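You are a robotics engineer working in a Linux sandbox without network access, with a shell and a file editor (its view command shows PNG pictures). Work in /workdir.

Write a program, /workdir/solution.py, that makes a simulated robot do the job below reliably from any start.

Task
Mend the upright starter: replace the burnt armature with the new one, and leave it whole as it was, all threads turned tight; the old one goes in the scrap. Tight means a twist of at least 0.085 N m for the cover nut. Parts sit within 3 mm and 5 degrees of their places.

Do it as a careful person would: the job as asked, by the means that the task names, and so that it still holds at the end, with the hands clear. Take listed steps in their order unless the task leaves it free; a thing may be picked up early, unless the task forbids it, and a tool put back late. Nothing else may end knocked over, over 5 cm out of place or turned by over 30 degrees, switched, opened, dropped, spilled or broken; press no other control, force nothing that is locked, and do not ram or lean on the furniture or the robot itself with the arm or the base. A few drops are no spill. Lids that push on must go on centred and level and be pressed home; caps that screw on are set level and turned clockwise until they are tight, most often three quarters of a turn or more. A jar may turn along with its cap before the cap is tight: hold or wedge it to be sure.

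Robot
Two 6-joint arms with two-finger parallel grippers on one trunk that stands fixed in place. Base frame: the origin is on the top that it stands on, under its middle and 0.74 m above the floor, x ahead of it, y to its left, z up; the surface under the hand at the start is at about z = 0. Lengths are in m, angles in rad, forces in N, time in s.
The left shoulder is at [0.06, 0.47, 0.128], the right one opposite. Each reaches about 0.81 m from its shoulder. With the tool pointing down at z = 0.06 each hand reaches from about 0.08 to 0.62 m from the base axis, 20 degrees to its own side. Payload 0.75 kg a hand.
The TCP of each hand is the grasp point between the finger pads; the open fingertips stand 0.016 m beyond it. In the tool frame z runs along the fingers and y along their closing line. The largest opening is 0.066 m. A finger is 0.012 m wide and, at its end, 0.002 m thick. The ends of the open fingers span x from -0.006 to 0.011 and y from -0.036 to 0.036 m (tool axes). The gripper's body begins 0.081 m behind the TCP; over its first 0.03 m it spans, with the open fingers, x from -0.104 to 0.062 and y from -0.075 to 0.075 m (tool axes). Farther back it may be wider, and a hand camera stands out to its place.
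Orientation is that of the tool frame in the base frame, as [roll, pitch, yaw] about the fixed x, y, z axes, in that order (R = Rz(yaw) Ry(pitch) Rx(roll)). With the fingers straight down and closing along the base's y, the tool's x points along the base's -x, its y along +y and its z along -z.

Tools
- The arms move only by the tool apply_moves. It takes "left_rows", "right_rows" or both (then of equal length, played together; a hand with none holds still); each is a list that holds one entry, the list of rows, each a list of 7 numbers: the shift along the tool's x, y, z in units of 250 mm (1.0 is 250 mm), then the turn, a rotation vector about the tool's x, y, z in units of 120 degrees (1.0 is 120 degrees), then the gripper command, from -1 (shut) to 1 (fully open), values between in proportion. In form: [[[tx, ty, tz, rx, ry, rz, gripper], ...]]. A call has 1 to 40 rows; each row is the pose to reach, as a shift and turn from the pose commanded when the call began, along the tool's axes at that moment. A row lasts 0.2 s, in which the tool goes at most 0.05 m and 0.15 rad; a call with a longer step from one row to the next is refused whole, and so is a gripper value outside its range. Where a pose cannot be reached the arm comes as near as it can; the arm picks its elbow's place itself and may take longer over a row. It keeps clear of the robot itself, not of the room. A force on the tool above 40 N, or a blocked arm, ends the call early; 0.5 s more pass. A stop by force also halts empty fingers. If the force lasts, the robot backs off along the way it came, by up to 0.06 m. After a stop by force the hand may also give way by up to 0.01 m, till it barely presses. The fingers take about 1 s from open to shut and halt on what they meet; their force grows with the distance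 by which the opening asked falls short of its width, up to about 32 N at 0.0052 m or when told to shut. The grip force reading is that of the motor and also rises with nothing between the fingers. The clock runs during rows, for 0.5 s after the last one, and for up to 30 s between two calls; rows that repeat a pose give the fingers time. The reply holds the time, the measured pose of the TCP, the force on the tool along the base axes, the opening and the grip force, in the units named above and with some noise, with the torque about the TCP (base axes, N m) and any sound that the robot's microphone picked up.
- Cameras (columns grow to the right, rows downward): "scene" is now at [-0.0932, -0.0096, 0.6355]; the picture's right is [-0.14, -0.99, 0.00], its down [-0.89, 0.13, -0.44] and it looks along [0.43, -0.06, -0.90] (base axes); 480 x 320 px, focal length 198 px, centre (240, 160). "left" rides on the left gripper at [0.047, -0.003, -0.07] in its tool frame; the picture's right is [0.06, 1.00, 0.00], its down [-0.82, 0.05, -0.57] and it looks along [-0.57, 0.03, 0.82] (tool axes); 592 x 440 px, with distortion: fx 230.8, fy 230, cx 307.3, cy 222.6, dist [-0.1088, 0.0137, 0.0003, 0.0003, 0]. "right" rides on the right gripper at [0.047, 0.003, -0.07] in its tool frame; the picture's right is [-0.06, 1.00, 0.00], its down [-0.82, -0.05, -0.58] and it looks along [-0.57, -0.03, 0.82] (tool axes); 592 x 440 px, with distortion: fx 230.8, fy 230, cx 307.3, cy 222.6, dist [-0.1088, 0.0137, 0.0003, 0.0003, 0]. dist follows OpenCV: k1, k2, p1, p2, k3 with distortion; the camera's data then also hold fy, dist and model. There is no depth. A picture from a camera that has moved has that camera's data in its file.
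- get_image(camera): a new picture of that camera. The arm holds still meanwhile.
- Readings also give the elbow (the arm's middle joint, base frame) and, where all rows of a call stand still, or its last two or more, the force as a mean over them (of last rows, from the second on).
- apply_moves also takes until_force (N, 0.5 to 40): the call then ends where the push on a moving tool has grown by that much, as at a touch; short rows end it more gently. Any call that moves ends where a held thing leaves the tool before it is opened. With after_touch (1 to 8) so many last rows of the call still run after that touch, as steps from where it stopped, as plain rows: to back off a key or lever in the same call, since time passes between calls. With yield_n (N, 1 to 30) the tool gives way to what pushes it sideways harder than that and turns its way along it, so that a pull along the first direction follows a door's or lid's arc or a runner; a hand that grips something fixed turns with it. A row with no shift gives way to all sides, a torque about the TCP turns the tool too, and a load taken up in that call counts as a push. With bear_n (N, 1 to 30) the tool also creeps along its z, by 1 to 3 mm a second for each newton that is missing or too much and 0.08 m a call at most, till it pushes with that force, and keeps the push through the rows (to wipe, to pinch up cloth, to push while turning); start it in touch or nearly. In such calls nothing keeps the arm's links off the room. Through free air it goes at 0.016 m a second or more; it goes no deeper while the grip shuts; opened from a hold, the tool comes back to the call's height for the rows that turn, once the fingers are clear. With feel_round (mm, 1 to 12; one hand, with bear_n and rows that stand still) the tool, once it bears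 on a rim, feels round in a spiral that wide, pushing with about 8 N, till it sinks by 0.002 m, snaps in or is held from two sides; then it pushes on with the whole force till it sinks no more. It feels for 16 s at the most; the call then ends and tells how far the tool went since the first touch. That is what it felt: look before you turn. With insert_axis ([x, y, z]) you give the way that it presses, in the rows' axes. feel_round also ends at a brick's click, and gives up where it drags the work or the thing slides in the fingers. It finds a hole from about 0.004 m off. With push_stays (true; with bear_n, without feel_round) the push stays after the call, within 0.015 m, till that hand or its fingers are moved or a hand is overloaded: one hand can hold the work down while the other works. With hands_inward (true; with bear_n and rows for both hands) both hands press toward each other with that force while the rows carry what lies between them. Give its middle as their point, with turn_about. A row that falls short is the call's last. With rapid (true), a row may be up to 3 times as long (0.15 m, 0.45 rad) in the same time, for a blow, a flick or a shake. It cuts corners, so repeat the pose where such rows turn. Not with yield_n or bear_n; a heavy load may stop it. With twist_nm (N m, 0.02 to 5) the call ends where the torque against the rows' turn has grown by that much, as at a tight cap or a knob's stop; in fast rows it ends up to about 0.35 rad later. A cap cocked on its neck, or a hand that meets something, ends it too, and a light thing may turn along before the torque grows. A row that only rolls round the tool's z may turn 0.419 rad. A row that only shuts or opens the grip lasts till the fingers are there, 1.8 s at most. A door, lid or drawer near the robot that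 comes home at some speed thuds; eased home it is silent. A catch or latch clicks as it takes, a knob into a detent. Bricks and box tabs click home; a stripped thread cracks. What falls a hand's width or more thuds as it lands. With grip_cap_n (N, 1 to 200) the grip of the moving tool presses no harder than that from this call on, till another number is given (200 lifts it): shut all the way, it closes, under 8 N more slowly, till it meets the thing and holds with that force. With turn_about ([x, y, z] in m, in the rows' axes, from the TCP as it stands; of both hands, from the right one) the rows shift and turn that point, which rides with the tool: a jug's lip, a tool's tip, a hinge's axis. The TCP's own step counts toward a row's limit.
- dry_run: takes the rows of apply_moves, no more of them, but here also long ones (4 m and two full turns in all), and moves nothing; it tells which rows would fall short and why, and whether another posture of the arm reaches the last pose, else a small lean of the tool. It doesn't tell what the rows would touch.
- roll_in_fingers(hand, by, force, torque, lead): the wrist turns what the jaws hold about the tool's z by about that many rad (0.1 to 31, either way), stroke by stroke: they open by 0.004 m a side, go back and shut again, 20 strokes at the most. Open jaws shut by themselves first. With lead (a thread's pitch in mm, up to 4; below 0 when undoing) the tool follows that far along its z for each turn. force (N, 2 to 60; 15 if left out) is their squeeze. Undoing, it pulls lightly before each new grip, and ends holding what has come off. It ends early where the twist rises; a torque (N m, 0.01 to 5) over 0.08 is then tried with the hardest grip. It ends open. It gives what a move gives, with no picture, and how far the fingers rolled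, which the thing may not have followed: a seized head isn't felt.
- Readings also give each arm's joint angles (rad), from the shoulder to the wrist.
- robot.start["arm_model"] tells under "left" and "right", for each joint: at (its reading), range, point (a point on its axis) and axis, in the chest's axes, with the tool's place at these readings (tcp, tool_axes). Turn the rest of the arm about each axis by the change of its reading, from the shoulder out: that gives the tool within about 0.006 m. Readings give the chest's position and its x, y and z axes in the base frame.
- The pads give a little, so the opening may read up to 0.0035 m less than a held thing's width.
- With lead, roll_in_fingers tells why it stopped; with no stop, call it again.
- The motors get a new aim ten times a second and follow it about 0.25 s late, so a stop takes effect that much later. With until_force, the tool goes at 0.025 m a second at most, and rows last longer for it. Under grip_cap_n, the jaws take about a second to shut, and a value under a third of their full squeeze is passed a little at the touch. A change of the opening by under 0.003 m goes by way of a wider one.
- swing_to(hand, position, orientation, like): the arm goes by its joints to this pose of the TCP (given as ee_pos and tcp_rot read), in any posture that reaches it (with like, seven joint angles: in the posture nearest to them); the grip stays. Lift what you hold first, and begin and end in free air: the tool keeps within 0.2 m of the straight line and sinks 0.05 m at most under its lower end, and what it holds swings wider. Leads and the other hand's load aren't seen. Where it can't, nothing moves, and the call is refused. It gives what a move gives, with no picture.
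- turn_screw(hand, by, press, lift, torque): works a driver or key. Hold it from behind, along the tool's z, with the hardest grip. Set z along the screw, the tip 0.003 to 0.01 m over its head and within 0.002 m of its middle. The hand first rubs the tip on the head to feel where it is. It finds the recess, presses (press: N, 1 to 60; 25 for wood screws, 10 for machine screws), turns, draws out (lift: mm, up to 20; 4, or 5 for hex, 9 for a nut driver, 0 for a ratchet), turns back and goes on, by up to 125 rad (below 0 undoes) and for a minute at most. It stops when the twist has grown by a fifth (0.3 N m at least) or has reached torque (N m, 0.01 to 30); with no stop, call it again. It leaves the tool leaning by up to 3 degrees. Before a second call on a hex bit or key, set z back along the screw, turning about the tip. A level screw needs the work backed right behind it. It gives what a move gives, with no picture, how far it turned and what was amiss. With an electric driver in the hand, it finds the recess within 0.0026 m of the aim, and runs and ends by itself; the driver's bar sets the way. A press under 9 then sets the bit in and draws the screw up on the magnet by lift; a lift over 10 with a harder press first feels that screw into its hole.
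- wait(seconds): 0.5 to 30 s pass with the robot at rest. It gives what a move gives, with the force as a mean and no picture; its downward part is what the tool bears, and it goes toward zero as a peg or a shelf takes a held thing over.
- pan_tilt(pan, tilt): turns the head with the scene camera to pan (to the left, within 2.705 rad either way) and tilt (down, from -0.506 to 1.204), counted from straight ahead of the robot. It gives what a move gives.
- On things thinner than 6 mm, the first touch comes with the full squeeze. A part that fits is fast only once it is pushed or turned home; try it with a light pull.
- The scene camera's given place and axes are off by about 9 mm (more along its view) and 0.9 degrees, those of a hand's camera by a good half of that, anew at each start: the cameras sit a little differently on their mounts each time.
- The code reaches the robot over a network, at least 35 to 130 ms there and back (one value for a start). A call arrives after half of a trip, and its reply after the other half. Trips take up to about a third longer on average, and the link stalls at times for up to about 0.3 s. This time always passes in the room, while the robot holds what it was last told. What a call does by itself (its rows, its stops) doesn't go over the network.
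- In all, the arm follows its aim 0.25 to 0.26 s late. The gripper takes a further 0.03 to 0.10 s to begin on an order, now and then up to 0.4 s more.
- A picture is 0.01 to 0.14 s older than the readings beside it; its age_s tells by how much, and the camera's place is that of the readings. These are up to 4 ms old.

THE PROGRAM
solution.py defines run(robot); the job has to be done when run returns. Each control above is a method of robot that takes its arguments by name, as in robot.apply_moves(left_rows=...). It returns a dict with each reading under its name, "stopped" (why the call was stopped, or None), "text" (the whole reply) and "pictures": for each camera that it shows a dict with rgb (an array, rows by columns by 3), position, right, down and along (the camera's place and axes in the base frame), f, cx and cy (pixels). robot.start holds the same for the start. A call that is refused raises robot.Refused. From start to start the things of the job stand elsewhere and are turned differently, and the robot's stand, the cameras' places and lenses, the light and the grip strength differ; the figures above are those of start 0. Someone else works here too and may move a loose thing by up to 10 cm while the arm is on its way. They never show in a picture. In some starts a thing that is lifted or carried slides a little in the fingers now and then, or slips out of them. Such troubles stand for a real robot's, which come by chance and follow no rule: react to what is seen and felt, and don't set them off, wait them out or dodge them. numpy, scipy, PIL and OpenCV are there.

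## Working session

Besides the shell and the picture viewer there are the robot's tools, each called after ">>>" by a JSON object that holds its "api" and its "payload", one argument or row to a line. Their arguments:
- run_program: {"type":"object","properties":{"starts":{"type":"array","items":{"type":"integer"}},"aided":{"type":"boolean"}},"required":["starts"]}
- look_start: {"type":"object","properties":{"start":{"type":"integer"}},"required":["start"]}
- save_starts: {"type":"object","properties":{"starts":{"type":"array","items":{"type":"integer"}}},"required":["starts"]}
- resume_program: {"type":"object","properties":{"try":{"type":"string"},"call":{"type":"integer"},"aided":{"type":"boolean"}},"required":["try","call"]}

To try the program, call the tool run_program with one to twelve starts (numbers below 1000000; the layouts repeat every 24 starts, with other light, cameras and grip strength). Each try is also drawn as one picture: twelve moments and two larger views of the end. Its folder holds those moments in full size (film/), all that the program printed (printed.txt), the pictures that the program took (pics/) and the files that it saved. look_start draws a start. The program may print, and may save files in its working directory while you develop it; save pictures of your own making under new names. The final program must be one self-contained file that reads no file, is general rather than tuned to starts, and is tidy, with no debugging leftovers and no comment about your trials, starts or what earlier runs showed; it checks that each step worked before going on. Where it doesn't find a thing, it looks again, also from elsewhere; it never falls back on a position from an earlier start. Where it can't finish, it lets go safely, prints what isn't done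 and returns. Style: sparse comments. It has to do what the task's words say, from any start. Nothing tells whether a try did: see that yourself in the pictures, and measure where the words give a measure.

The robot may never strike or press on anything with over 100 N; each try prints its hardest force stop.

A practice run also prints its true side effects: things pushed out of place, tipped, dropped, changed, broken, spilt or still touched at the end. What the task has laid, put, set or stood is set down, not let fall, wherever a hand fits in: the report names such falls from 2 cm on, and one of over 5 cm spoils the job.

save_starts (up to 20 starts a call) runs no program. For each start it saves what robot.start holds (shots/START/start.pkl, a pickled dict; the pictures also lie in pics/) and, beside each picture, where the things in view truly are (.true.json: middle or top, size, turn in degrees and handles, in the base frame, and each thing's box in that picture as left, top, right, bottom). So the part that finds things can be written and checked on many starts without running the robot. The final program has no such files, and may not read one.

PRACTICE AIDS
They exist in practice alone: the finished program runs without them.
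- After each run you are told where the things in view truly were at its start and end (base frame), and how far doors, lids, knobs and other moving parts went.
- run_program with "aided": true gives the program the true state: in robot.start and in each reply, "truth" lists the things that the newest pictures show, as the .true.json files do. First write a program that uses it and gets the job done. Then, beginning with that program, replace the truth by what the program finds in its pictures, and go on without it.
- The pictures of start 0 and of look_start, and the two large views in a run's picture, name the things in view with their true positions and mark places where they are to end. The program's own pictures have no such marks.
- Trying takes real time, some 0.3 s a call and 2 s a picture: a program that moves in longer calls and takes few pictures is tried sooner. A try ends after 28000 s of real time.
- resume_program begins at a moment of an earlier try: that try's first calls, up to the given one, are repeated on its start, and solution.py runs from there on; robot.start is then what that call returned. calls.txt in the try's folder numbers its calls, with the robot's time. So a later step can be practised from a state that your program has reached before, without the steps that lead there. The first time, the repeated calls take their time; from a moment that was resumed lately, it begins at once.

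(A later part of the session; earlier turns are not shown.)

```bash
cd /workdir/src; cat dev.py inj.py p2.py mk.sh mkfinal.py tl.py util.py t25.py t30.py
```

```text
import pickle, time, base64, zlib
import builtins,re
OUT=[]
def print(*a,loud=False):
    t=re.sub(' +',' ',' '.join(map(str,a))).replace('[ ','[').replace(' ]',']'); OUT.append(t)
    if loud or LOUD or 'TROUBLE' in t or 'heard' in t: builtins.print(t)
LOUD=True
np.set_printoptions(precision=2, suppress=True, linewidth=190)
LOG=[]
GR=[None,NUT_GRIP,COVER_GRIP,PLATE_GRIP,COMMUTATOR_GRIP,CORE_GRIP,LOOSE_NUT_GRIPS[1],LOOSE_NUT_GRIPS[3],LOOSE_NUT_GRIPS[0],LOOSE_NUT_GRIPS[2]]
def dots(pic,items,name,s=2):
    im=cv2.resize(pic.rgb,None,fx=s,fy=s,interpolation=cv2.INTER_CUBIC)
    for k,(sh,T) in enumerate(items):
        for u,v in pic.contour(sh,T)[1]: cv2.circle(im,(int(((u+.5)*s-.5)*16),int(((v+.5)*s-.5)*16)),12,[(0,255,0),(255,0,255),(0,255,255),(255,255,0)][k%4],-1,cv2.LINE_AA,4)
    cv2.imwrite(name,im[::-1,::-1,::-1],[cv2.IMWRITE_JPEG_QUALITY,88])
class Dev(globals().get('Job',Bench)):
    n=0; truth=None
    def __init__(self,robot):
        super().__init__(robot); self.reply=robot.start
    def call(self,name,**k):
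        r=super().call(name,**k); self.n+=1; self.reply=r
        LOG.append(('call',self.n,name,k,{a:b for a,b in r.items() if a not in('pictures',)}))
        if r['stopped']: print(self.n,'STOPPED',r['stopped'][:110])
        for l in r['text'].split('\n'):
            if 'heard' in l or 'short' in l: print(self.n,'TEXT',l[:150])
        return r
    def picture(self,cam):
        r=self.robot.get_image(camera=cam); self.n+=1; self.truth=r.get('truth')
        LOG.append(('pic',self.n,cam,{k:v for k,v in r['pictures'][cam].items() if k!='rgb'},r.get('truth'),self.snap()))
        return Picture(r['pictures'][cam])
    def note(self,arm,start,at,way,run,cmd,free):
        LOG.append(('move',self.n,arm.side,start,at,way,run,cmd,arm.q.copy(),free,arm.friction.copy(),arm.load))
    def report(self,tag,share,d,S,*more):
        print(self.n,tag,'%.2f m %.0f'%(share,d@np.linalg.solve(S,d)),d[:3]*1e3,d[3:]/DEG,*['%.2f'%v for v in more])
    def say(self,arm,tag,T=None):
        r=self.reply; s=arm.side; now=arm.tool()
        e='' if T is None else 'err %s %s'%(gap(T,now)[:3]*1e3,gap(T,now)[3:]/DEG)
        print(self.n,tag,s[0],'t',r['t'],e,'F',r[s+'_ft_force'],'T',r[s+'_torque'],'op',arm.opening,'ff',r[s+'_finger_force'])
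    def trace(self,arm,tag,T=None):
        r=self.reply; s=arm.side; now=arm.tool()
        e='' if T is None else 'err %s %s'%(np.round(gap(T,now)[:3]*1e3,1),np.round(gap(T,now)[3:]/DEG,1))
        print(self.n,' ',tag,s[0],'z %.1f'%((now@arm.hold if arm.held else now)[2,3]*1e3),e,'F',r[s+'_ft_force'],'Tz',arm.twist,'op',arm.opening)
    def persist(self,step,*a):
        self.mark('%s %d'%(step.__name__,self.things.index(a[0]) if a and a[0] in self.things else 0)); super().persist(step,*a)
    def mend(self,k=0):
        if not k: self.persist(self.survey)
        for s in self.steps()[k:]: self.persist(*s[1:])
    def complain(self,e): print(self.n,'TROUBLE',e)
    def tr(self,name): return [(t['centre'],t['yaw'],t['tilt']) for t in self.truth or [] if name in t['name'] and 'centre' in t]
    def snap(self):
        ix=lambda t:None if t is None else self.things.index(t)
        return pickle.loads(pickle.dumps(dict(n=self.n,x=self.belief.x,P=self.belief.P.astype(np.float32) if 0 else self.belief.P,head=self.head_error,fitted=[ix(t) for t in self.fitted],
            things=[{k:v for k,v in vars(t).items() if k in('pose','seat','margin')} for t in self.things],
            arms=[dict({k:v for k,v in vars(a).items() if k in('friction','doubt','grip','command','hold','load','q','opening')},held=ix(a.held),style=GR.index(a.style)) for a in self.arms])))
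    def unsnap(self,s):
        self.n=s['n']; self.belief.x,self.belief.P,self.head_error=s['x'].copy(),s['P'].copy(),s['head']; self.fitted=[self.things[i] for i in s['fitted']]
        for t,v in zip(self.things,s['things']): vars(t).update({k:x for k,x in v.items() if k!='rest'})
        for a,v in zip(self.arms,s['arms']): vars(a).update(v); a.held=None if v['held'] is None else self.things[v['held']]; a.style=GR[v.get('style',0)]
    def mark(self,name,extra=None):
        s=self.snap(); s['extra']=extra; s['bare']=self.bare and zlib.compress(pickle.dumps((np.packbits(self.bare.plain()>0),self.bare.camera,self.bare.f,self.bare.centre))); LOG.append(('mark',self.n,name,s)); print(self.n,'MARK',name,'t',self.reply['t'])
def restore(robot,text):
    s=pickle.loads(zlib.decompress(base64.b64decode(text))); job=Dev(robot); job.unsnap(s); job.extra=s.get('extra')
    if s.get('bare'):
        m,c,f,ce=pickle.loads(zlib.decompress(s['bare'])); b=job.bare=Picture(dict(rgb=np.zeros((320,480,3),np.uint8),f=f[0],cx=ce[0],cy=ce[1],position=c[:3,3],right=c[:3,0],down=c[:3,1],along=c[:3,2])); b.plain=lambda:np.float32(np.unpackbits(m).reshape(320,480))
    return job
def run(robot):
    try: main(robot)
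    finally: pickle.dump(LOG,open('log.pkl','wb')); open('out.txt','w').write('\n'.join(OUT)+'\n')
class Inj(Dev):
    inject={}
    def carry(self,arm,places,above=0.0):
        key=(self.things.index(arm.held),'in' if places[0][2,3]>0.026 else 'out')
        if key in self.inject:
            frac=self.inject.pop(key); place=self.choose(arm,places)
            for o in self.arms:
                if o is not arm and norm(o.q-PARK)>0.2: self.move(o,PARK)
            goal=arm.joints(raised(arm.held.way(place,arm.style,arm.hold)[-1],above))
            stops=self.room().route(arm,goal,arm.opening,arm.burden())
            path=[q for a,b in zip(stops,stops[1:]) if norm(b-a)>1e-4 for q in arm.arc(a,b)]
            k=int(len(path)*frac)
            if k>2: arm.follow(path[:k-2])
            print(self.n,'INJECT',key,frac,(arm.tool()@arm.hold)[:3,3]*1e3,loud=True)
            arm.grip=min(arm.opening+0.012,OPEN)
            arm.follow(path[max(k-2,0):k] or [arm.q],free=False,relax=False)
            arm.fingers(0)
            raise Trouble('injected')
        return super().carry(arm,places,above)
def main(robot):
    global LOUD; LOUD=False
    job=Inj(robot)
    rng=np.random.default_rng(int(abs(np.sum(robot.start['left_ee_pos'])+7*np.sum(robot.start['right_ee_pos']))*1e4))
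    job.inject=plan_drops(rng)
    try: job.mend(); print('DONE',loud=True)
    except (Trouble,robot.Refused) as e:
        print('FAILED',e,loud=True)
        with suppress(Trouble,robot.Refused): job.recover()
    except Exception:
        import traceback; print('CRASH',traceback.format_exc()[-700:],loud=True); return
    job.withdraw()
    job.mark('end'); job.overview()
def plan_drops(rng):
    keys=[(2,'out'),(1,'out'),(0,'out'),(5,'in'),(1,'in'),(2,'in')]
    return {keys[rng.integers(6)]:round(rng.uniform(.15,.7),2),(4,'in'):round(rng.uniform(.4,.9),2)}
#!/bin/bash
cd /workdir/src; cat a_base.py b_shape.py c_view.py d_arm.py e_room.py f_job.py $(ls g_job.py 2>/dev/null) dev.py "$@" > ../solution.py; python -m py_compile ../solution.py
import re,sys,py_compile
src=''.join(open('/workdir/src/'+f).read().rstrip('\n')+'\n\n\n' for f in ('a_base.py','b_shape.py','c_view.py','d_arm.py','e_room.py','f_job.py','g_job.py'))
hook=re.compile(r'^\s*(self\.(report|trace|complain)\(|self\.job\.(trace|note)\(|self\.twist = )')
out='\n'.join(l for l in src.split('\n') if not hook.match(l))
out=re.sub(r'\n{4,}','\n\n\n',out).rstrip('\n')+'\n'
fn=sys.argv[1] if sys.argv[1:] else '/workdir/solution.py'
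open(fn,'w').write(out); py_compile.compile(fn,doraise=True); print(out.count('\n'),'lines; longest',max(map(len,out.split('\n'))))
from util import *
from solution import *
def rect(pic,T,u,v,o,ur,vr,s=8):
    a=np.arange(ur[0],ur[1],1/s); b=np.arange(vr[1],vr[0],-1/s); P=(np.array(o)+a[None,:,None]*u+b[:,None,None]*v)*MM
    im=cv2.remap(pic.rgb[...,::-1].copy(),pic.project(apply(T,P)).astype(np.float32),None,cv2.INTER_CUBIC); im=(255*(im/255)**.75).astype(np.uint8)
    for x in range(-100,130,10):
        X_=int((x-ur[0])*s); Y_=int((vr[1]-x)*s); cv2.putText(im,str(x),(X_+2,10),0,.35,(0,255,0)); cv2.putText(im,str(x),(0,Y_-2),0,.35,(0,255,0))
    for x in range(-100,130,5):
        for y in range(-100,170,5): cv2.circle(im,(int((x-ur[0])*s),int((vr[1]-y)*s)),1,(0,255,0),-1)
    return im
class FakeRobot:
    def __init__(s,k=0): s.start=pickle.load(open(f'/workdir/shots/{k%24}/start.pkl','rb'))
def at(run,n):
    """job, arm, picture as they were when picture n was taken"""
    f,e=pics(run)[n]; job=Dev(FakeRobot()); job.unsnap(e[5]); job.picture=lambda c:Picture(data(f,e)); job.truth=e[4]
    if e[2]=='scene':
        p=job.picture(0); p.camera[:3,3]+=job.head_error; return job,None,p
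    A=job.arms[e[2]=='right']; return job,A,A.look()
sys.path.insert(0,'/workdir/tools')
from lay2 import things
found=pickle.load(open('/workdir/tmp/found.pkl','rb'))
def layout(k):
    T=things(k); o={}
    for n in ('starter housing','new armature','armature block','scrap tray','starter leaflet'):
        F=found[k,n]; yaw=heading(F[:3,0])
        if n in T:
            y=T[n]['yaw']*DEG+(np.pi/2 if n in('new armature','starter leaflet') else 0); y=yaw+wrap(y-yaw,np.pi); o[n]=pose((*T[n]['centre'][:2],0),rot(y*Z))
            if 'leaf' in n: o[n]=o[n]@pose((-.0965,0,0))
        else: o[n]=pose((*F[:2,3],0),rot(yaw*Z))
    job=Dev(FakeRobot(k)); job.belief.place_starter(o['starter housing'],.001,.01)
    job.new.pose=o['new armature']@LYING; job.block.pose=o['armature block']; job.tray.pose=o['scrap tray']; job.leaflet.pose=o['starter leaflet']
    return job
import sys,glob,pickle,os,cv2,numpy as np
sys.path.insert(0,'/workdir')
def rundir(r): return sorted(glob.glob(f'/workdir/runs/{r}*'))[0]
def log(r): return pickle.load(open(rundir(r)+'/log.pkl','rb'))
def pics(r):
    P=[e for e in log(r) if e[0]=='pic']; F=[f for f in sorted(glob.glob(rundir(r)+'/pics/*.png'),key=lambda f:int(os.path.basename(f).split('_')[0])) if not os.path.basename(f).startswith('000')]
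    F=F[len(F)-len(P):]
    return {e[1]:(f,e) for e,f in zip(P,F)}
def data(f,e): d=dict(e[3]); d['rgb']=cv2.imread(f)[...,::-1].copy(); return d
def tile(ims,cols,fn='/workdir/tmp/a.png'):
    h=max(i.shape[0] for i in ims); w=max(i.shape[1] for i in ims); W=np.zeros(((len(ims)+cols-1)//cols*h,cols*w,3),np.uint8)
    for k,i in enumerate(ims): W[k//cols*h:k//cols*h+i.shape[0],k%cols*w:k%cols*w+i.shape[1]]=i
    cv2.imwrite(fn,W)
def label(im,t):
    im=np.ascontiguousarray(im); cv2.putText(im,str(t),(3,14),0,.5,(0,255,0),1); return im
if __name__=='__main__':
    # util.py run cols scale crop|- n n n ...
    if os.path.exists('/workdir/tmp/a.png'): os.remove('/workdir/tmp/a.png')
    r,cols,s,c=sys.argv[1:5]; P=pics(r); ims=[]
    for n in (sys.argv[5:] or P):
        f,e=P[int(n)]; im=cv2.imread(f)
        if c!='-': x0,y0,x1,y1=map(int,c.split(',')); im=im[y0:y1,x0:x1]
        im=cv2.resize(im,None,fx=float(s),fy=float(s),interpolation=cv2.INTER_CUBIC if float(s)>1 else cv2.INTER_AREA)
        ims.append(label(im if e[2]=='scene' else im[::-1,::-1],n))
    tile(ims,int(cols))
from tl import *
import time
# layout 6 relay
job,_,pic=at('020_start6',[n for n,(f,e) in pics('020_start6').items() if e[2]=='scene'][0]) if 0 else (None,None,None)
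def marked(run,name):
    import base64,zlib
    s=[e for e in log(run) if e[0]=='mark' and e[2]==name][-1][3]
    return restore(FakeRobot(),base64.b64encode(zlib.compress(pickle.dumps(s))).decode())
if __name__=='__main__':
    print([ (e[1],e[2]) for e in log('020_start6') if e[0]=='mark'])
    job=marked('020_start6','install 5')
    print([ (t.name,None if t.pose is None else t.pose[:3,3].round(3)) for t in job.things])
    for m in (0.01,0.003):
        job.leaflet.margin=m; job.block.margin=min(m,.006)
        t0=time.time(); print(m,job.plan(job.new,job.seats(job.new)),time.time()-t0)
        free=job.free_places(job.new); print(len(free))
        t0=time.time(); ch=[w[-1] for w in islice(job.ways(job.new,free,job.seats(job.new),eases=(0.5,)),60)]; print(len(ch),time.time()-t0,{tuple(c[:2,3].round(2)) for c in ch})
        for pl in (ch,free):
            t0=time.time(); p=job.plan(job.new,pl); print(p and (p[0].side,GR.index(p[1]),[i for i,h in enumerate(p[1].holds) if h is p[2]]),time.time()-t0)
from tl import *
ims=[]
for run,n in (('021_start6',223),('020_start6',238),('021_start23',297)):
    job,A,pic=at(run,n); sh=job.starter_shape()
    T0,H=job.belief.linearise(lambda:inv(A.tool()@A.mount())@job.belief.starter(),[0,1,2,*A.states])
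    prior=H@job.belief.P@H.T+spread(.2*MM,.08*DEG)
    T,_,share=refine(pic,sh,T0,prior)
    P,uv,nn=pic.contour(sh,T); off,st=pic.ridges(uv,nn,3); g=(st.clip(0,1)*np.exp(-.5*(off/.6)**2)).max(1)
    s=3; im=cv2.resize(pic.rgb,None,fx=s,fy=s,interpolation=cv2.INTER_CUBIC); im=(255*(im/255)**.7).astype(np.uint8)
    for (u,v),k in zip(uv,g): cv2.circle(im,(int((u+.5)*s),int((v+.5)*s)),2,(0,255,0) if k>.4 else (255,0,0),-1)
    ims.append(label(im[::-1,::-1,::-1][560:,600:1300],'%s %.2f n=%d'%(run,share,len(P))))
    print(job.tr('can'),job.tr('housing'),job.tr('armature'))
tile(ims,3)
```

```bash
cd /workdir/src; cat a_base.py c_view.py; grep -n "INJECT" -A60 ../runs/022_start46/out.txt | head -150
```

```text
"""Replace the burnt armature of the upright starter.

Poses are 4x4 matrices in the base frame; shapes are drawn in millimetres.
"""
from contextlib import suppress
from copy import copy
from itertools import islice, product

import cv2
import numpy as np
from scipy.linalg import block_diag
from scipy.spatial.transform import Rotation

MM = 0.001
DEG = np.pi / 180
X, Y, Z = np.eye(3)
DOWN = np.diag([-1.0, 1.0, -1.0])


class Trouble(Exception):
    """A step did not work."""


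# ---------------------------------------------------------------- geometry

def rot(v):
    return cv2.Rodrigues(np.array(v, float))[0]


def rotvec(R):
    return Rotation.from_matrix(R).as_rotvec()


def pose(t=(0, 0, 0), R=np.eye(3)):
    T = np.eye(4)
    T[:3, :3], T[:3, 3] = R, t
    return T


def inv(T):
    return pose(-T[:3, :3].T @ T[:3, 3], T[:3, :3].T)


def apply(T, points):
    return np.asarray(points) @ T[:3, :3].T + T[:3, 3]


def nudge(T, d):
    """T shifted by d[:3] and turned about its origin by d[3:], in the outer frame."""
    return pose(T[:3, 3] + d[:3], rot(d[3:]) @ T[:3, :3])


def gap(A, B):
    """The nudge that takes A to B."""
    return np.r_[B[:3, 3] - A[:3, 3], rotvec(B[:3, :3] @ A[:3, :3].T)]


def raised(T, height):
    return pose(height * Z) @ T


def spin(angle):
    return pose(R=rot(angle * Z))


def heading(v):
    return np.arctan2(v[1], v[0])


def wrap(angle, period=2 * np.pi):
    return (angle + period / 2) % period - period / 2


def norm(v):
    return np.linalg.norm(v, axis=-1)


def first(items):
    return items[0]


def root(covariance):
    values, vectors = np.linalg.eigh(covariance)
    return vectors * np.sqrt(np.maximum(values, 1e-14))


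def spread(shift, turn):
    """Covariance of a nudge from its standard deviations."""
    return np.diag(np.r_[np.ones(3) * shift, np.ones(3) * turn] ** 2)


def turned(covariance, R):
    B = block_diag(R, R)
    return B @ covariance @ B.T


def pivoted(covariance, lever):
    """Covariance of a nudge about a point, as seen at another that lies lever from it."""
    B = np.eye(6)
    B[:3, 3:] = np.cross(np.eye(3), lever).T
    return B @ covariance @ B.T


def flat(T):
    """The nearest pose that stands level on the table."""
    return pose(T[:3, 3] * [1, 1, 0]) @ spin(heading(T[:3, 0]))


# ---------------------------------------------------------------- pictures

class Picture:
    def __init__(self, data):
        self.rgb = np.ascontiguousarray(data["rgb"])
        self.size = np.array(self.rgb.shape[1::-1])
        self.f = np.array([data["f"], data.get("fy", data["f"])])
        self.centre = np.array([data["cx"], data["cy"]])
        self.dist = np.array(data.get("dist", np.zeros(5)), float)
        u, _, v = np.linalg.svd(np.array([data["right"], data["down"], data["along"]]).T)
        self.camera = pose(data["position"], u @ v)
        r, g, b = self.rgb.astype(np.float32).transpose(2, 0, 1)
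        self.tones = cv2.GaussianBlur(np.dstack([0.3 * r + 0.59 * g + 0.11 * b, b - r, g - (r + b) / 2]), (0, 0), 0.6)
        self.blocked = np.zeros(self.rgb.shape[:2], np.uint8)
        self.blockers = Shape()
        self.maps = {}

    def project(self, P):
        depth = np.maximum(P[..., 2], 1e-3)
        x, y = (P[..., 0] / depth).clip(-2.5, 2.5), (P[..., 1] / depth).clip(-2.5, 2.5)
        k1, k2, p1, p2, k3 = self.dist
        r = x * x + y * y
        d = 1 + r * (k1 + r * (k2 + r * k3))
        return np.stack([x * d + 2 * p1 * x * y + p2 * (r + 2 * x * x),
                         y * d + p1 * (r + 2 * y * y) + 2 * p2 * x * y], -1) * self.f + self.centre

    def block_fingers(self, mount, opening):
        hull = np.array([(-3, -0.6, 17.5), (10, -0.6, 17.5), (-3, 3, 17.5), (10, 3, 17.5), (-25, 5.5, -45),
                         (-25, 25, -45), (15.5, 13.5, -12), (21, 26, -45), (21, 5.5, -45)]) * MM
        for k in (-1, 1):
            ends = apply(inv(mount), (hull + opening / 2 * Y) * [1, k, 1])
            cv2.fillConvexPoly(self.blocked, cv2.convexHull(self.project(ends).astype(np.int32)), 1)
        self.blocked = cv2.dilate(self.blocked, np.ones((7, 7), np.uint8))

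    def behind(self, shape, T):
        """The same picture without what this shape at T (base frame) hides."""
        other = copy(self)
        other.blockers = Shape((self.blockers, np.eye(4)), (shape, inv(self.camera) @ T))
        return other

    def shows(self, P):
        uv = self.project(P)
        u, v = uv.clip(0, self.size - 1).round().astype(int).T
        inside = ((uv > 4) & (uv < self.size - 5)).all(1) & (P[:, 2] > 0.02)
        return inside & (self.blocked[v, u] == 0) & ~self.blockers.hides(np.zeros(3), P)

    def contour(self, shape, T):
        """Visible edge points of a shape at T (camera frame), their pixels and normals."""
        eye = inv(T)[:3, 3]
        P, D = shape.outline(eye)
        Q = apply(T, P)
        uv = self.project(Q)
        along = self.project(apply(T, P + 1e-4 * D)) - uv
        length = norm(along)
        ok = self.shows(Q) & (length * Q[:, 2] > 0.25e-4 * self.f[0])
        ok[ok] = ~shape.hides(eye, P[ok])
        return Q[ok], uv[ok], along[ok, ::-1] * [1, -1] / length[ok, None]

    def slopes(self, P, origin, normals):
        """Pixels along the normals per unit of nudge about origin."""
        uv = self.project(P)
        g = np.stack([((self.project(P + 1e-5 * e) - uv) * normals).sum(1) for e in (X, Y, Z)], 1) / 1e-5
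        return np.c_[g, np.cross(P - origin, g)]

    def ridges(self, uv, normals, reach):
        """Offsets and strengths of the edges that cross each normal."""
        s = np.arange(-reach - 1, reach + 1.01, 0.5)
        profile = 0
        for k in (-1, 0, 1):
            at = (uv + k * normals[:, ::-1] * [-1, 1])[:, None] + s[:, None] * normals[:, None]
            profile = profile + cv2.remap(self.tones, at.astype(np.float32), None, cv2.INTER_CUBIC,
                                          borderMode=cv2.BORDER_REPLICATE) / 3
        m = norm(profile[:, 2:] - profile[:, :-2])
        a, b, c = m[:, :-2], m[:, 1:-1], m[:, 2:]
        peak = (b >= c) & (b > a)
        offset = s[2:-2] + 0.25 * (a - c) / np.minimum(a - 2 * b + c, -1e-6) * peak
        return offset, peak * ((b - 2.5) / 10).clip(0, 2) ** 0.7

    def colour(self, name):
        """How far each pixel is of this colour, from -1 to 1. The table sets the white balance."""
        if "tint" not in self.maps:
            r, g, b = np.log(cv2.GaussianBlur(self.rgb, (0, 0), 0.8).astype(np.float32) + 8).transpose(2, 0, 1)
            tint = np.dstack([r - g, g - b, g])
            wood = (abs(r - b - 0.6) < 0.3) & (abs(r - g - 0.72 * (g - b)) < 0.15) & (g > 4)
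            table = np.median(tint[wood], axis=0) if wood.mean() > 0.03 else np.float32([0.23, 0.33, 4.7])
            self.maps["tint"] = tint - table
        if name not in self.maps:
            u, v, light = self.maps["tint"].transpose(2, 0, 1)
            least = np.minimum
            value = {"blue": lambda: -0.75 - u - v,
                     "grey": lambda: 0.37 - abs(u + v + 0.47),
                     "white": lambda: least(-0.25 - u - v, light - 0.1),
                     "pale": lambda: least(0.25 - abs(u + v), light - 0.2),
                     "dark": lambda: least(0.37 - abs(u + v + 0.47), -0.15 - light),
                     "red": lambda: u - v - 0.55,
                     "maroon": lambda: least(u - v - 0.22, 0.8 - u + v),
                     "copper": lambda: least(u + v - 0.12, 0.35 - abs(u - v - 0.08)),
                     "brass": lambda: least(v - 0.27, 0.32 - u),
                     "table": lambda: least(0.17 - np.hypot(u, v), 0.55 - abs(light + 0.2))}[name]()
            self.maps[name] = (5 * value).clip(-1, 1) * (1 - self.blocked)
        return self.maps[name]

    def plain(self):
        """Where there is nothing but table."""
        slope = np.hypot(*(norm(cv2.Sobel(self.tones, cv2.CV_32F, *d, scale=1 / 8)) for d in ((1, 0), (0, 1))))
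        return np.float32((self.colour("table") > -0.4) & (slope < 0.065 * (self.tones[..., 0] + 10)))

    def sample(self, image, P):
        uv = self.project(P).astype(np.float32)
        rows = uv.reshape(-1, *uv.shape[-2:])
        return np.vstack([cv2.remap(image, rows[i:i + 30000], None, cv2.INTER_LINEAR)
                          for i in range(0, len(rows), 30000)]).reshape(uv.shape[:-1])

    def colours(self, shape, T):
        """The patches of a shape at T that show: points, colour map and weight."""
        eye, found = inv(T)[:3, 3], []
        for P, colour, weight in shape.patches:
            nearer = P + 0.02 * (eye - P) / norm(eye - P)[:, None]
            P = apply(T, P[~shape.hides(eye, nearer)])
            P = P[~self.blockers.hides(np.zeros(3), P)]
            if len(P):
                found.append((P, self.colour(colour), weight))
        return found

    def likeness(self, shape, T):
        """How well the colours fit, from -1 to 1."""
        terms = [(self.sample(image, P[self.shows(P)]), w) for P, image, w in self.colours(shape, T) if self.shows(P).any()]
        return sum(w * v.sum() for v, w in terms) / max(sum(abs(w) * len(v) for v, w in terms), 1)

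    def edge_maps(self):
        """Edge strength for eight directions of the normal."""
        if "edges" not in self.maps:
            gx, gy = (cv2.Sobel(self.tones, cv2.CV_32F, *d, scale=1 / 8) for d in ((1, 0), (0, 1)))
            m = np.stack([norm(gx * np.cos(a) + gy * np.sin(a)) for a in np.arange(8, dtype=np.float32) * np.pi / 8])
            whole = np.sqrt(m[0] ** 2 + m[4] ** 2) + 1e-3
            self.maps["edges"] = ((m / whole) ** 6 - 0.25) * whole / (whole + 6) * (1 - self.blocked)
        return self.maps["edges"]


def seek(picture, shape, T, covariance, tries=300):
    """Coarse search for a shape near T (camera frame), by edges and colours."""
    L = root(covariance)
    rng = np.random.default_rng(0)
    mean, scatter = np.zeros(6), np.eye(6)
    for _ in range(14):
        here = nudge(T, L @ mean)
        P, _, normals = picture.contour(shape, here)
        if len(P) < 6:
            break
        reach = np.sqrt(np.mean(norm(picture.slopes(P, here[:3, 3], normals) @ L @ root(scatter)) ** 2))
        bins = np.round(heading(normals.T) * 8 / np.pi).astype(int) % 8
        terms = [(P[bins == k], picture.edge_maps()[k], 2.0) for k in set(bins)]
        terms += picture.colours(shape, here)
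        ys = mean + rng.standard_normal((tries, 6)) @ root(scatter).T
        ds = ys @ L.T
        Rs = Rotation.from_rotvec(ds[:, 3:]).as_matrix()
        score = -0.5 * (ys ** 2).sum(1)
        for Q, image, weight in terms:
            if len(Q):
                local = apply(inv(here), Q) @ T[:3, :3].T
                soft = cv2.GaussianBlur(image, (0, 0), float(np.clip(0.3 * reach, 0.6, 6)))
                moved = local @ Rs.transpose(0, 2, 1) + (T[:3, 3] + ds[:, :3])[:, None]
                score += weight * picture.sample(soft, moved).sum(1)
        best = ys[np.argsort(-score)[:tries // 10]]
        mean, scatter = best.mean(0), 1.3 * np.cov(best.T) + 0.15 * scatter
        if reach < 1:
            break
    return nudge(T, L @ mean)


def refine(picture, shape, T, covariance, start=None, widths=(2.5, 1.8, 1.2, 0.8, 0.6)):
    """Fit a shape's edges. Gives pose, covariance and how well they match, from 0 to 1."""
    L = root(covariance)
    y = np.zeros(6) if start is None else np.linalg.solve(L, gap(T, start))
    H, share = np.eye(6), 0.0
    for width in widths:
        here = nudge(T, L @ y)
        P, uv, normals = picture.contour(shape, here)
        if len(P) < 6:
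            return T, covariance, 0.0
        J = picture.slopes(P, here[:3, 3], normals) @ L
        offset, strength = picture.ridges(uv, normals, np.ceil(2.5 * width + 1))
        y0 = y
        for _ in range(4):
            miss = offset - (J @ (y - y0))[:, None]
            p = strength * np.exp(-0.5 * (miss / width) ** 2)
            total = p.sum(1) + 0.25
            weight = p.sum(1) / total / max(width, 0.9) ** 2
            H = np.eye(6) + J.T @ (weight[:, None] * J)
            y = y + np.linalg.solve(H, J.T @ ((p * miss).sum(1) / total / max(width, 0.9) ** 2) - y)
        share = np.mean((strength.clip(0, 1) * np.exp(-0.5 * (miss / 0.6) ** 2)).max(1))
    return nudge(T, L @ y), L @ np.linalg.inv(H) @ L.T, share


def match(picture, shape, T, covariance, wide=True):
    """Fit a shape near T, all in the base frame. Gives its pose and how well the edges match."""
    view = inv(picture.camera)
    T, covariance = view @ T, turned(covariance, view[:3, :3])
    found, _, share = refine(picture, shape, T, covariance, seek(picture, shape, T, covariance) if wide else None)
    return picture.camera @ found, share


def hunt(picture, shape, rests, places, slack, yaws=np.arange(24) * 15 * DEG, tries=4):
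    """Search places on the table for a shape in any of its rests. Gives a score and the pose."""
    view, guesses = inv(picture.camera), []
    for rest in rests:
        for yaw in yaws:
            T, score = spin(yaw) @ rest, 0
            for P, colour, weight in shape.patches:
                every = len(P) // 40 + 1
                Q = apply(view, places)[:, None] + apply(T, P[::every]) @ view[:3, :3].T
                score = score + every * weight * picture.sample(picture.colour(colour), Q).sum(1)
            guesses += [(score[i], pose(places[i]) @ T) for i in np.argsort(-score)[:3]]
    guesses.sort(key=first, reverse=True)
    best = (-1, None)
    for _ in range(tries):
        if guesses:
            T = guesses[0][1]
            guesses = [g for g in guesses if norm(gap(T, g[1]) * [50, 50, 50, 2, 2, 2]) > 1]
            T, share = match(picture, shape, T, spread([0.006, 0.006, slack], [0.5 * DEG, 0.5 * DEG, 10 * DEG]))
            best = max(best, ((share + picture.likeness(shape, view @ T)) / 2, T), key=first)
    return best


64:190 INJECT (2, 'out') 0.69 [151.59 211.25 91.36]
65-192 TROUBLE injected
66-197 search end cover 0.57 m 7 [1.07 -26.11 -4.59] [-0.28 0.97 -149.5]
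67-199 spot end cover 0.33 m 9 [1.04 -0.55 4.97] [0.24 0.13 8.23] 0.61 1.00
68-199 spot end cover 0.28 m 6 [-0.35 2.75 11.35] [-0.94 0.44 4.78] 0.44 1.00
69-201 search end cover 0.54 m 0 [1.09 -25.07 5.21] [-0.69 0.13 -10.65]
70-203 spot end cover 0.27 m 2 [0.3 1.68 -1.97] [0.25 0.03 -1.62] 0.61 1.00
71-203 spot end cover 0.26 m 5 [6.54 -4.37 -6.75] [-8.13 -12.71 2.47] 0.64 0.96
72-205 learn 0.60 m 5 [0.03 -0.28 0.3] [-0.2 -0. -0.06]
73-205 spot end cover 0.54 m 48 [5.07 -5.38 -24.73] [-13.04 -12.6 1.43] 0.08 0.95
74-205 spot end cover 0.50 m 73 [4.96 -5.13 -31.67] [-13.08 -12.73 1.54] -0.03 0.95
75-205 spot end cover 0.30 m 12 [-3.58 18.73 -4.79] [13.18 -1.51 2.08] -0.35 0.97
76-205 spot end cover 0.28 m 18 [-12.49 10.07 -13.93] [2.91 7.83 0.82] -0.36 0.99
77-207 search end cover 0.60 m 0 [0.79 -21.75 -0.1] [0.15 -0.03 24.15]
78-209 spot end cover 0.30 m 2 [1.71 -5.19 0.07] [0.46 0.09 2.22] 0.39 1.00
79-209 spot end cover 0.29 m 3 [-0.33 -1.43 7.06] [-0.76 1.21 4.] 0.45 1.00
80-211 search end cover 0.55 m 1 [204.59 201.43 -2.9] [0.03 0.23 51.55]
81-213 spot end cover 0.19 m 7 [2.74 7.59 -4.93] [-0.07 -0.01 -1.62] 0.72 1.00
82-213 spot end cover 0.20 m 4 [3.96 8.38 -8.28] [1.81 2.01 0.08] 0.79 1.00
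83-216 search end cover 0.57 m 1 [295.18 -50.46 0.99] [-0.12 0.15 52.65]
84-219 spot end cover 0.18 m 4 [10.8 6.47 -0.57] [0.04 0.17 6.07] 0.63 1.00
85-219 spot end cover 0.22 m 10 [18.62 -4.79 -3.11] [-15.13 -6.91 -6.06] 0.65 0.96
86-221 search end cover 0.45 m 0 [382.35 -20.22 1.49] [-0.13 -0.11 -26.26]
87-223 spot end cover 0.10 m 12 [25.39 3.57 1.69] [0.12 0.3 -3.69] 0.56 1.00
88-223 spot end cover 0.15 m 11 [-0.04 -3.35 14.1] [-4.16 15.78 1.11] 0.28 0.96
89-225 search end cover 0.44 m 7 [335.76 -27.07 3.53] [-0.08 0.08 -149.31]
90-227 spot end cover 0.14 m 5 [-15.71 -8.48 0.53] [-0.18 0.08 1.22] 0.71 1.00
91-227 spot end cover 0.18 m 12 [-8.49 -13.14 -0.7] [3.67 -2.42 -14.32] 0.54 1.00
92-230 search end cover 0.35 m 4 [-123.53 -210.82 0.82] [0.01 -0.02 120.01]
93-232 search end cover 0.49 m 4 [301.22 -283.32 1.91] [-0.2 0.13 -109.43]
94-234 spot end cover 0.17 m 11 [19.35 -14.24 -0.64] [0.02 0.18 5.91] 0.24 1.00
95-234 spot end cover 0.21 m 13 [8.39 -14.39 10.78] [1.5 14.87 7.46] 0.30 0.97
96-236 search end cover 0.45 m 8 [378.86 -274.9 -4.21] [-0.15 0.08 157.75]
97-238 spot end cover 0.18 m 9 [3.11 18.56 -1.4] [0.17 0.07 8.44] 0.32 1.00
98-238 spot end cover 0.19 m 26 [3.14 25.52 4.86] [36.32 2.25 -5.62] 0.58 0.81
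99-240 search end cover 0.42 m 1 [2.47 -696.16 -0.08] [0. -0.08 -52.02]
100-242 spot end cover 0.05 m 3 [-0.35 10.61 0.04] [-0.01 0.01 -4.54] 0.64 1.00
101-242 spot end cover 0.07 m 6 [5.47 5.51 7.54] [-3.67 -12.18 -5.01] 0.64 0.98
102-244 search end cover 0.56 m 6 [126.55 -468.63 -0.56] [0.03 0.01 -137.59]
103-246 spot end cover 0.06 m 2 [-9.65 5.81 -0.16] [0.2 -0.05 0.17] -0.26 1.00
104-246 spot end cover 0.06 m 3 [-9.19 9.3 1.3] [8.02 -1.21 0.63] -0.26 0.99
105-248 search end cover 0.47 m 7 [446.79 -421.39 0.55] [-0.3 -0.2 -147.67]
106-250 spot end cover 0.10 m 2 [6.86 10.03 0.33] [-0.03 0.01 -0.24] 0.56 1.00
107-250 spot end cover 0.18 m 19 [11.05 8.24 2.14] [-3.75 39.33 2.76] 0.34 0.77
108-250 TROUBLE the end cover isn't found
109-252 MARK set_aside 1 t 577.8
110-256 learn 0.55 m 3 [-0.82 -0.19 -0.32] [0.05 0.03 -0.06]
111-259 round brush plate l z 135.3 err [-0. 0.4 -0.3] [0.1 0.1 0.] F [-0.9, 1.9, -0.9] Tz 0.04 op 0.0555
112-260 pinched l z 135.5 F [-0.8, -0.5, 0.6] Tz 0.09 op 0.0415
113-261 lifted l z 166.2 err [0.7 -1.6 -1.8] [-0.1 -0. -0.1] F [0.1, -1.7, -0.5] Tz 0.0 op 0.0415
114-262 held brush plate 0.57 m 0 [0.31 0.01 -0.12] [-0.14 -0.31 0.16]
115-264 held brush plate 0.47 m 0 [-0.04 0.02 -0.02] [-0.53 0.2 -0.07]
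116-264 held brush plate 0.46 m 0 [-0.04 0.01 -0.] [-0.5 0.18 -0.07]
117-266 lower l z 8.5 err [0.8 -0.6 0.4] [-0.1 -0.1 -0.] F [0.0, 0.8, 2.9] Tz -0.01 op 0.0415
118-267 lower l z 4.7 err [0.9 -0.9 -0.6] [-0.3 -0.3 -0.] F [1.5, -0.8, 2.8] Tz -0.06 op 0.0415
119-268 lower l z 4.5 err [1. -0.9 2.] [-0.3 -0.3 -0.] F [-3.0, 3.7, 7.6] Tz -0.05 op 0.0415
120-272 spot brush plate 0.49 m 0 [-0.12 -0.25 -0.64] [-0. -0.15 -0.1] 0.79 1.00
121-272 spot brush plate 0.50 m 0 [-0.1 -0.26 -0.65] [-0.17 -0.59 -0.09] 0.79 1.00
122-272 MARK scrap 0 t 620.8
123-275 learn 0.53 m 2 [0.63 -0.15 0.73] [-0.09 -0.01 0.01]
124-277 round burnt armature r z 136.5 err [-0. 0.2 0.3] [0.1 -0.4 0.] F [1.7, 3.1, 0.2] Tz 0.06 op 0.0291
```

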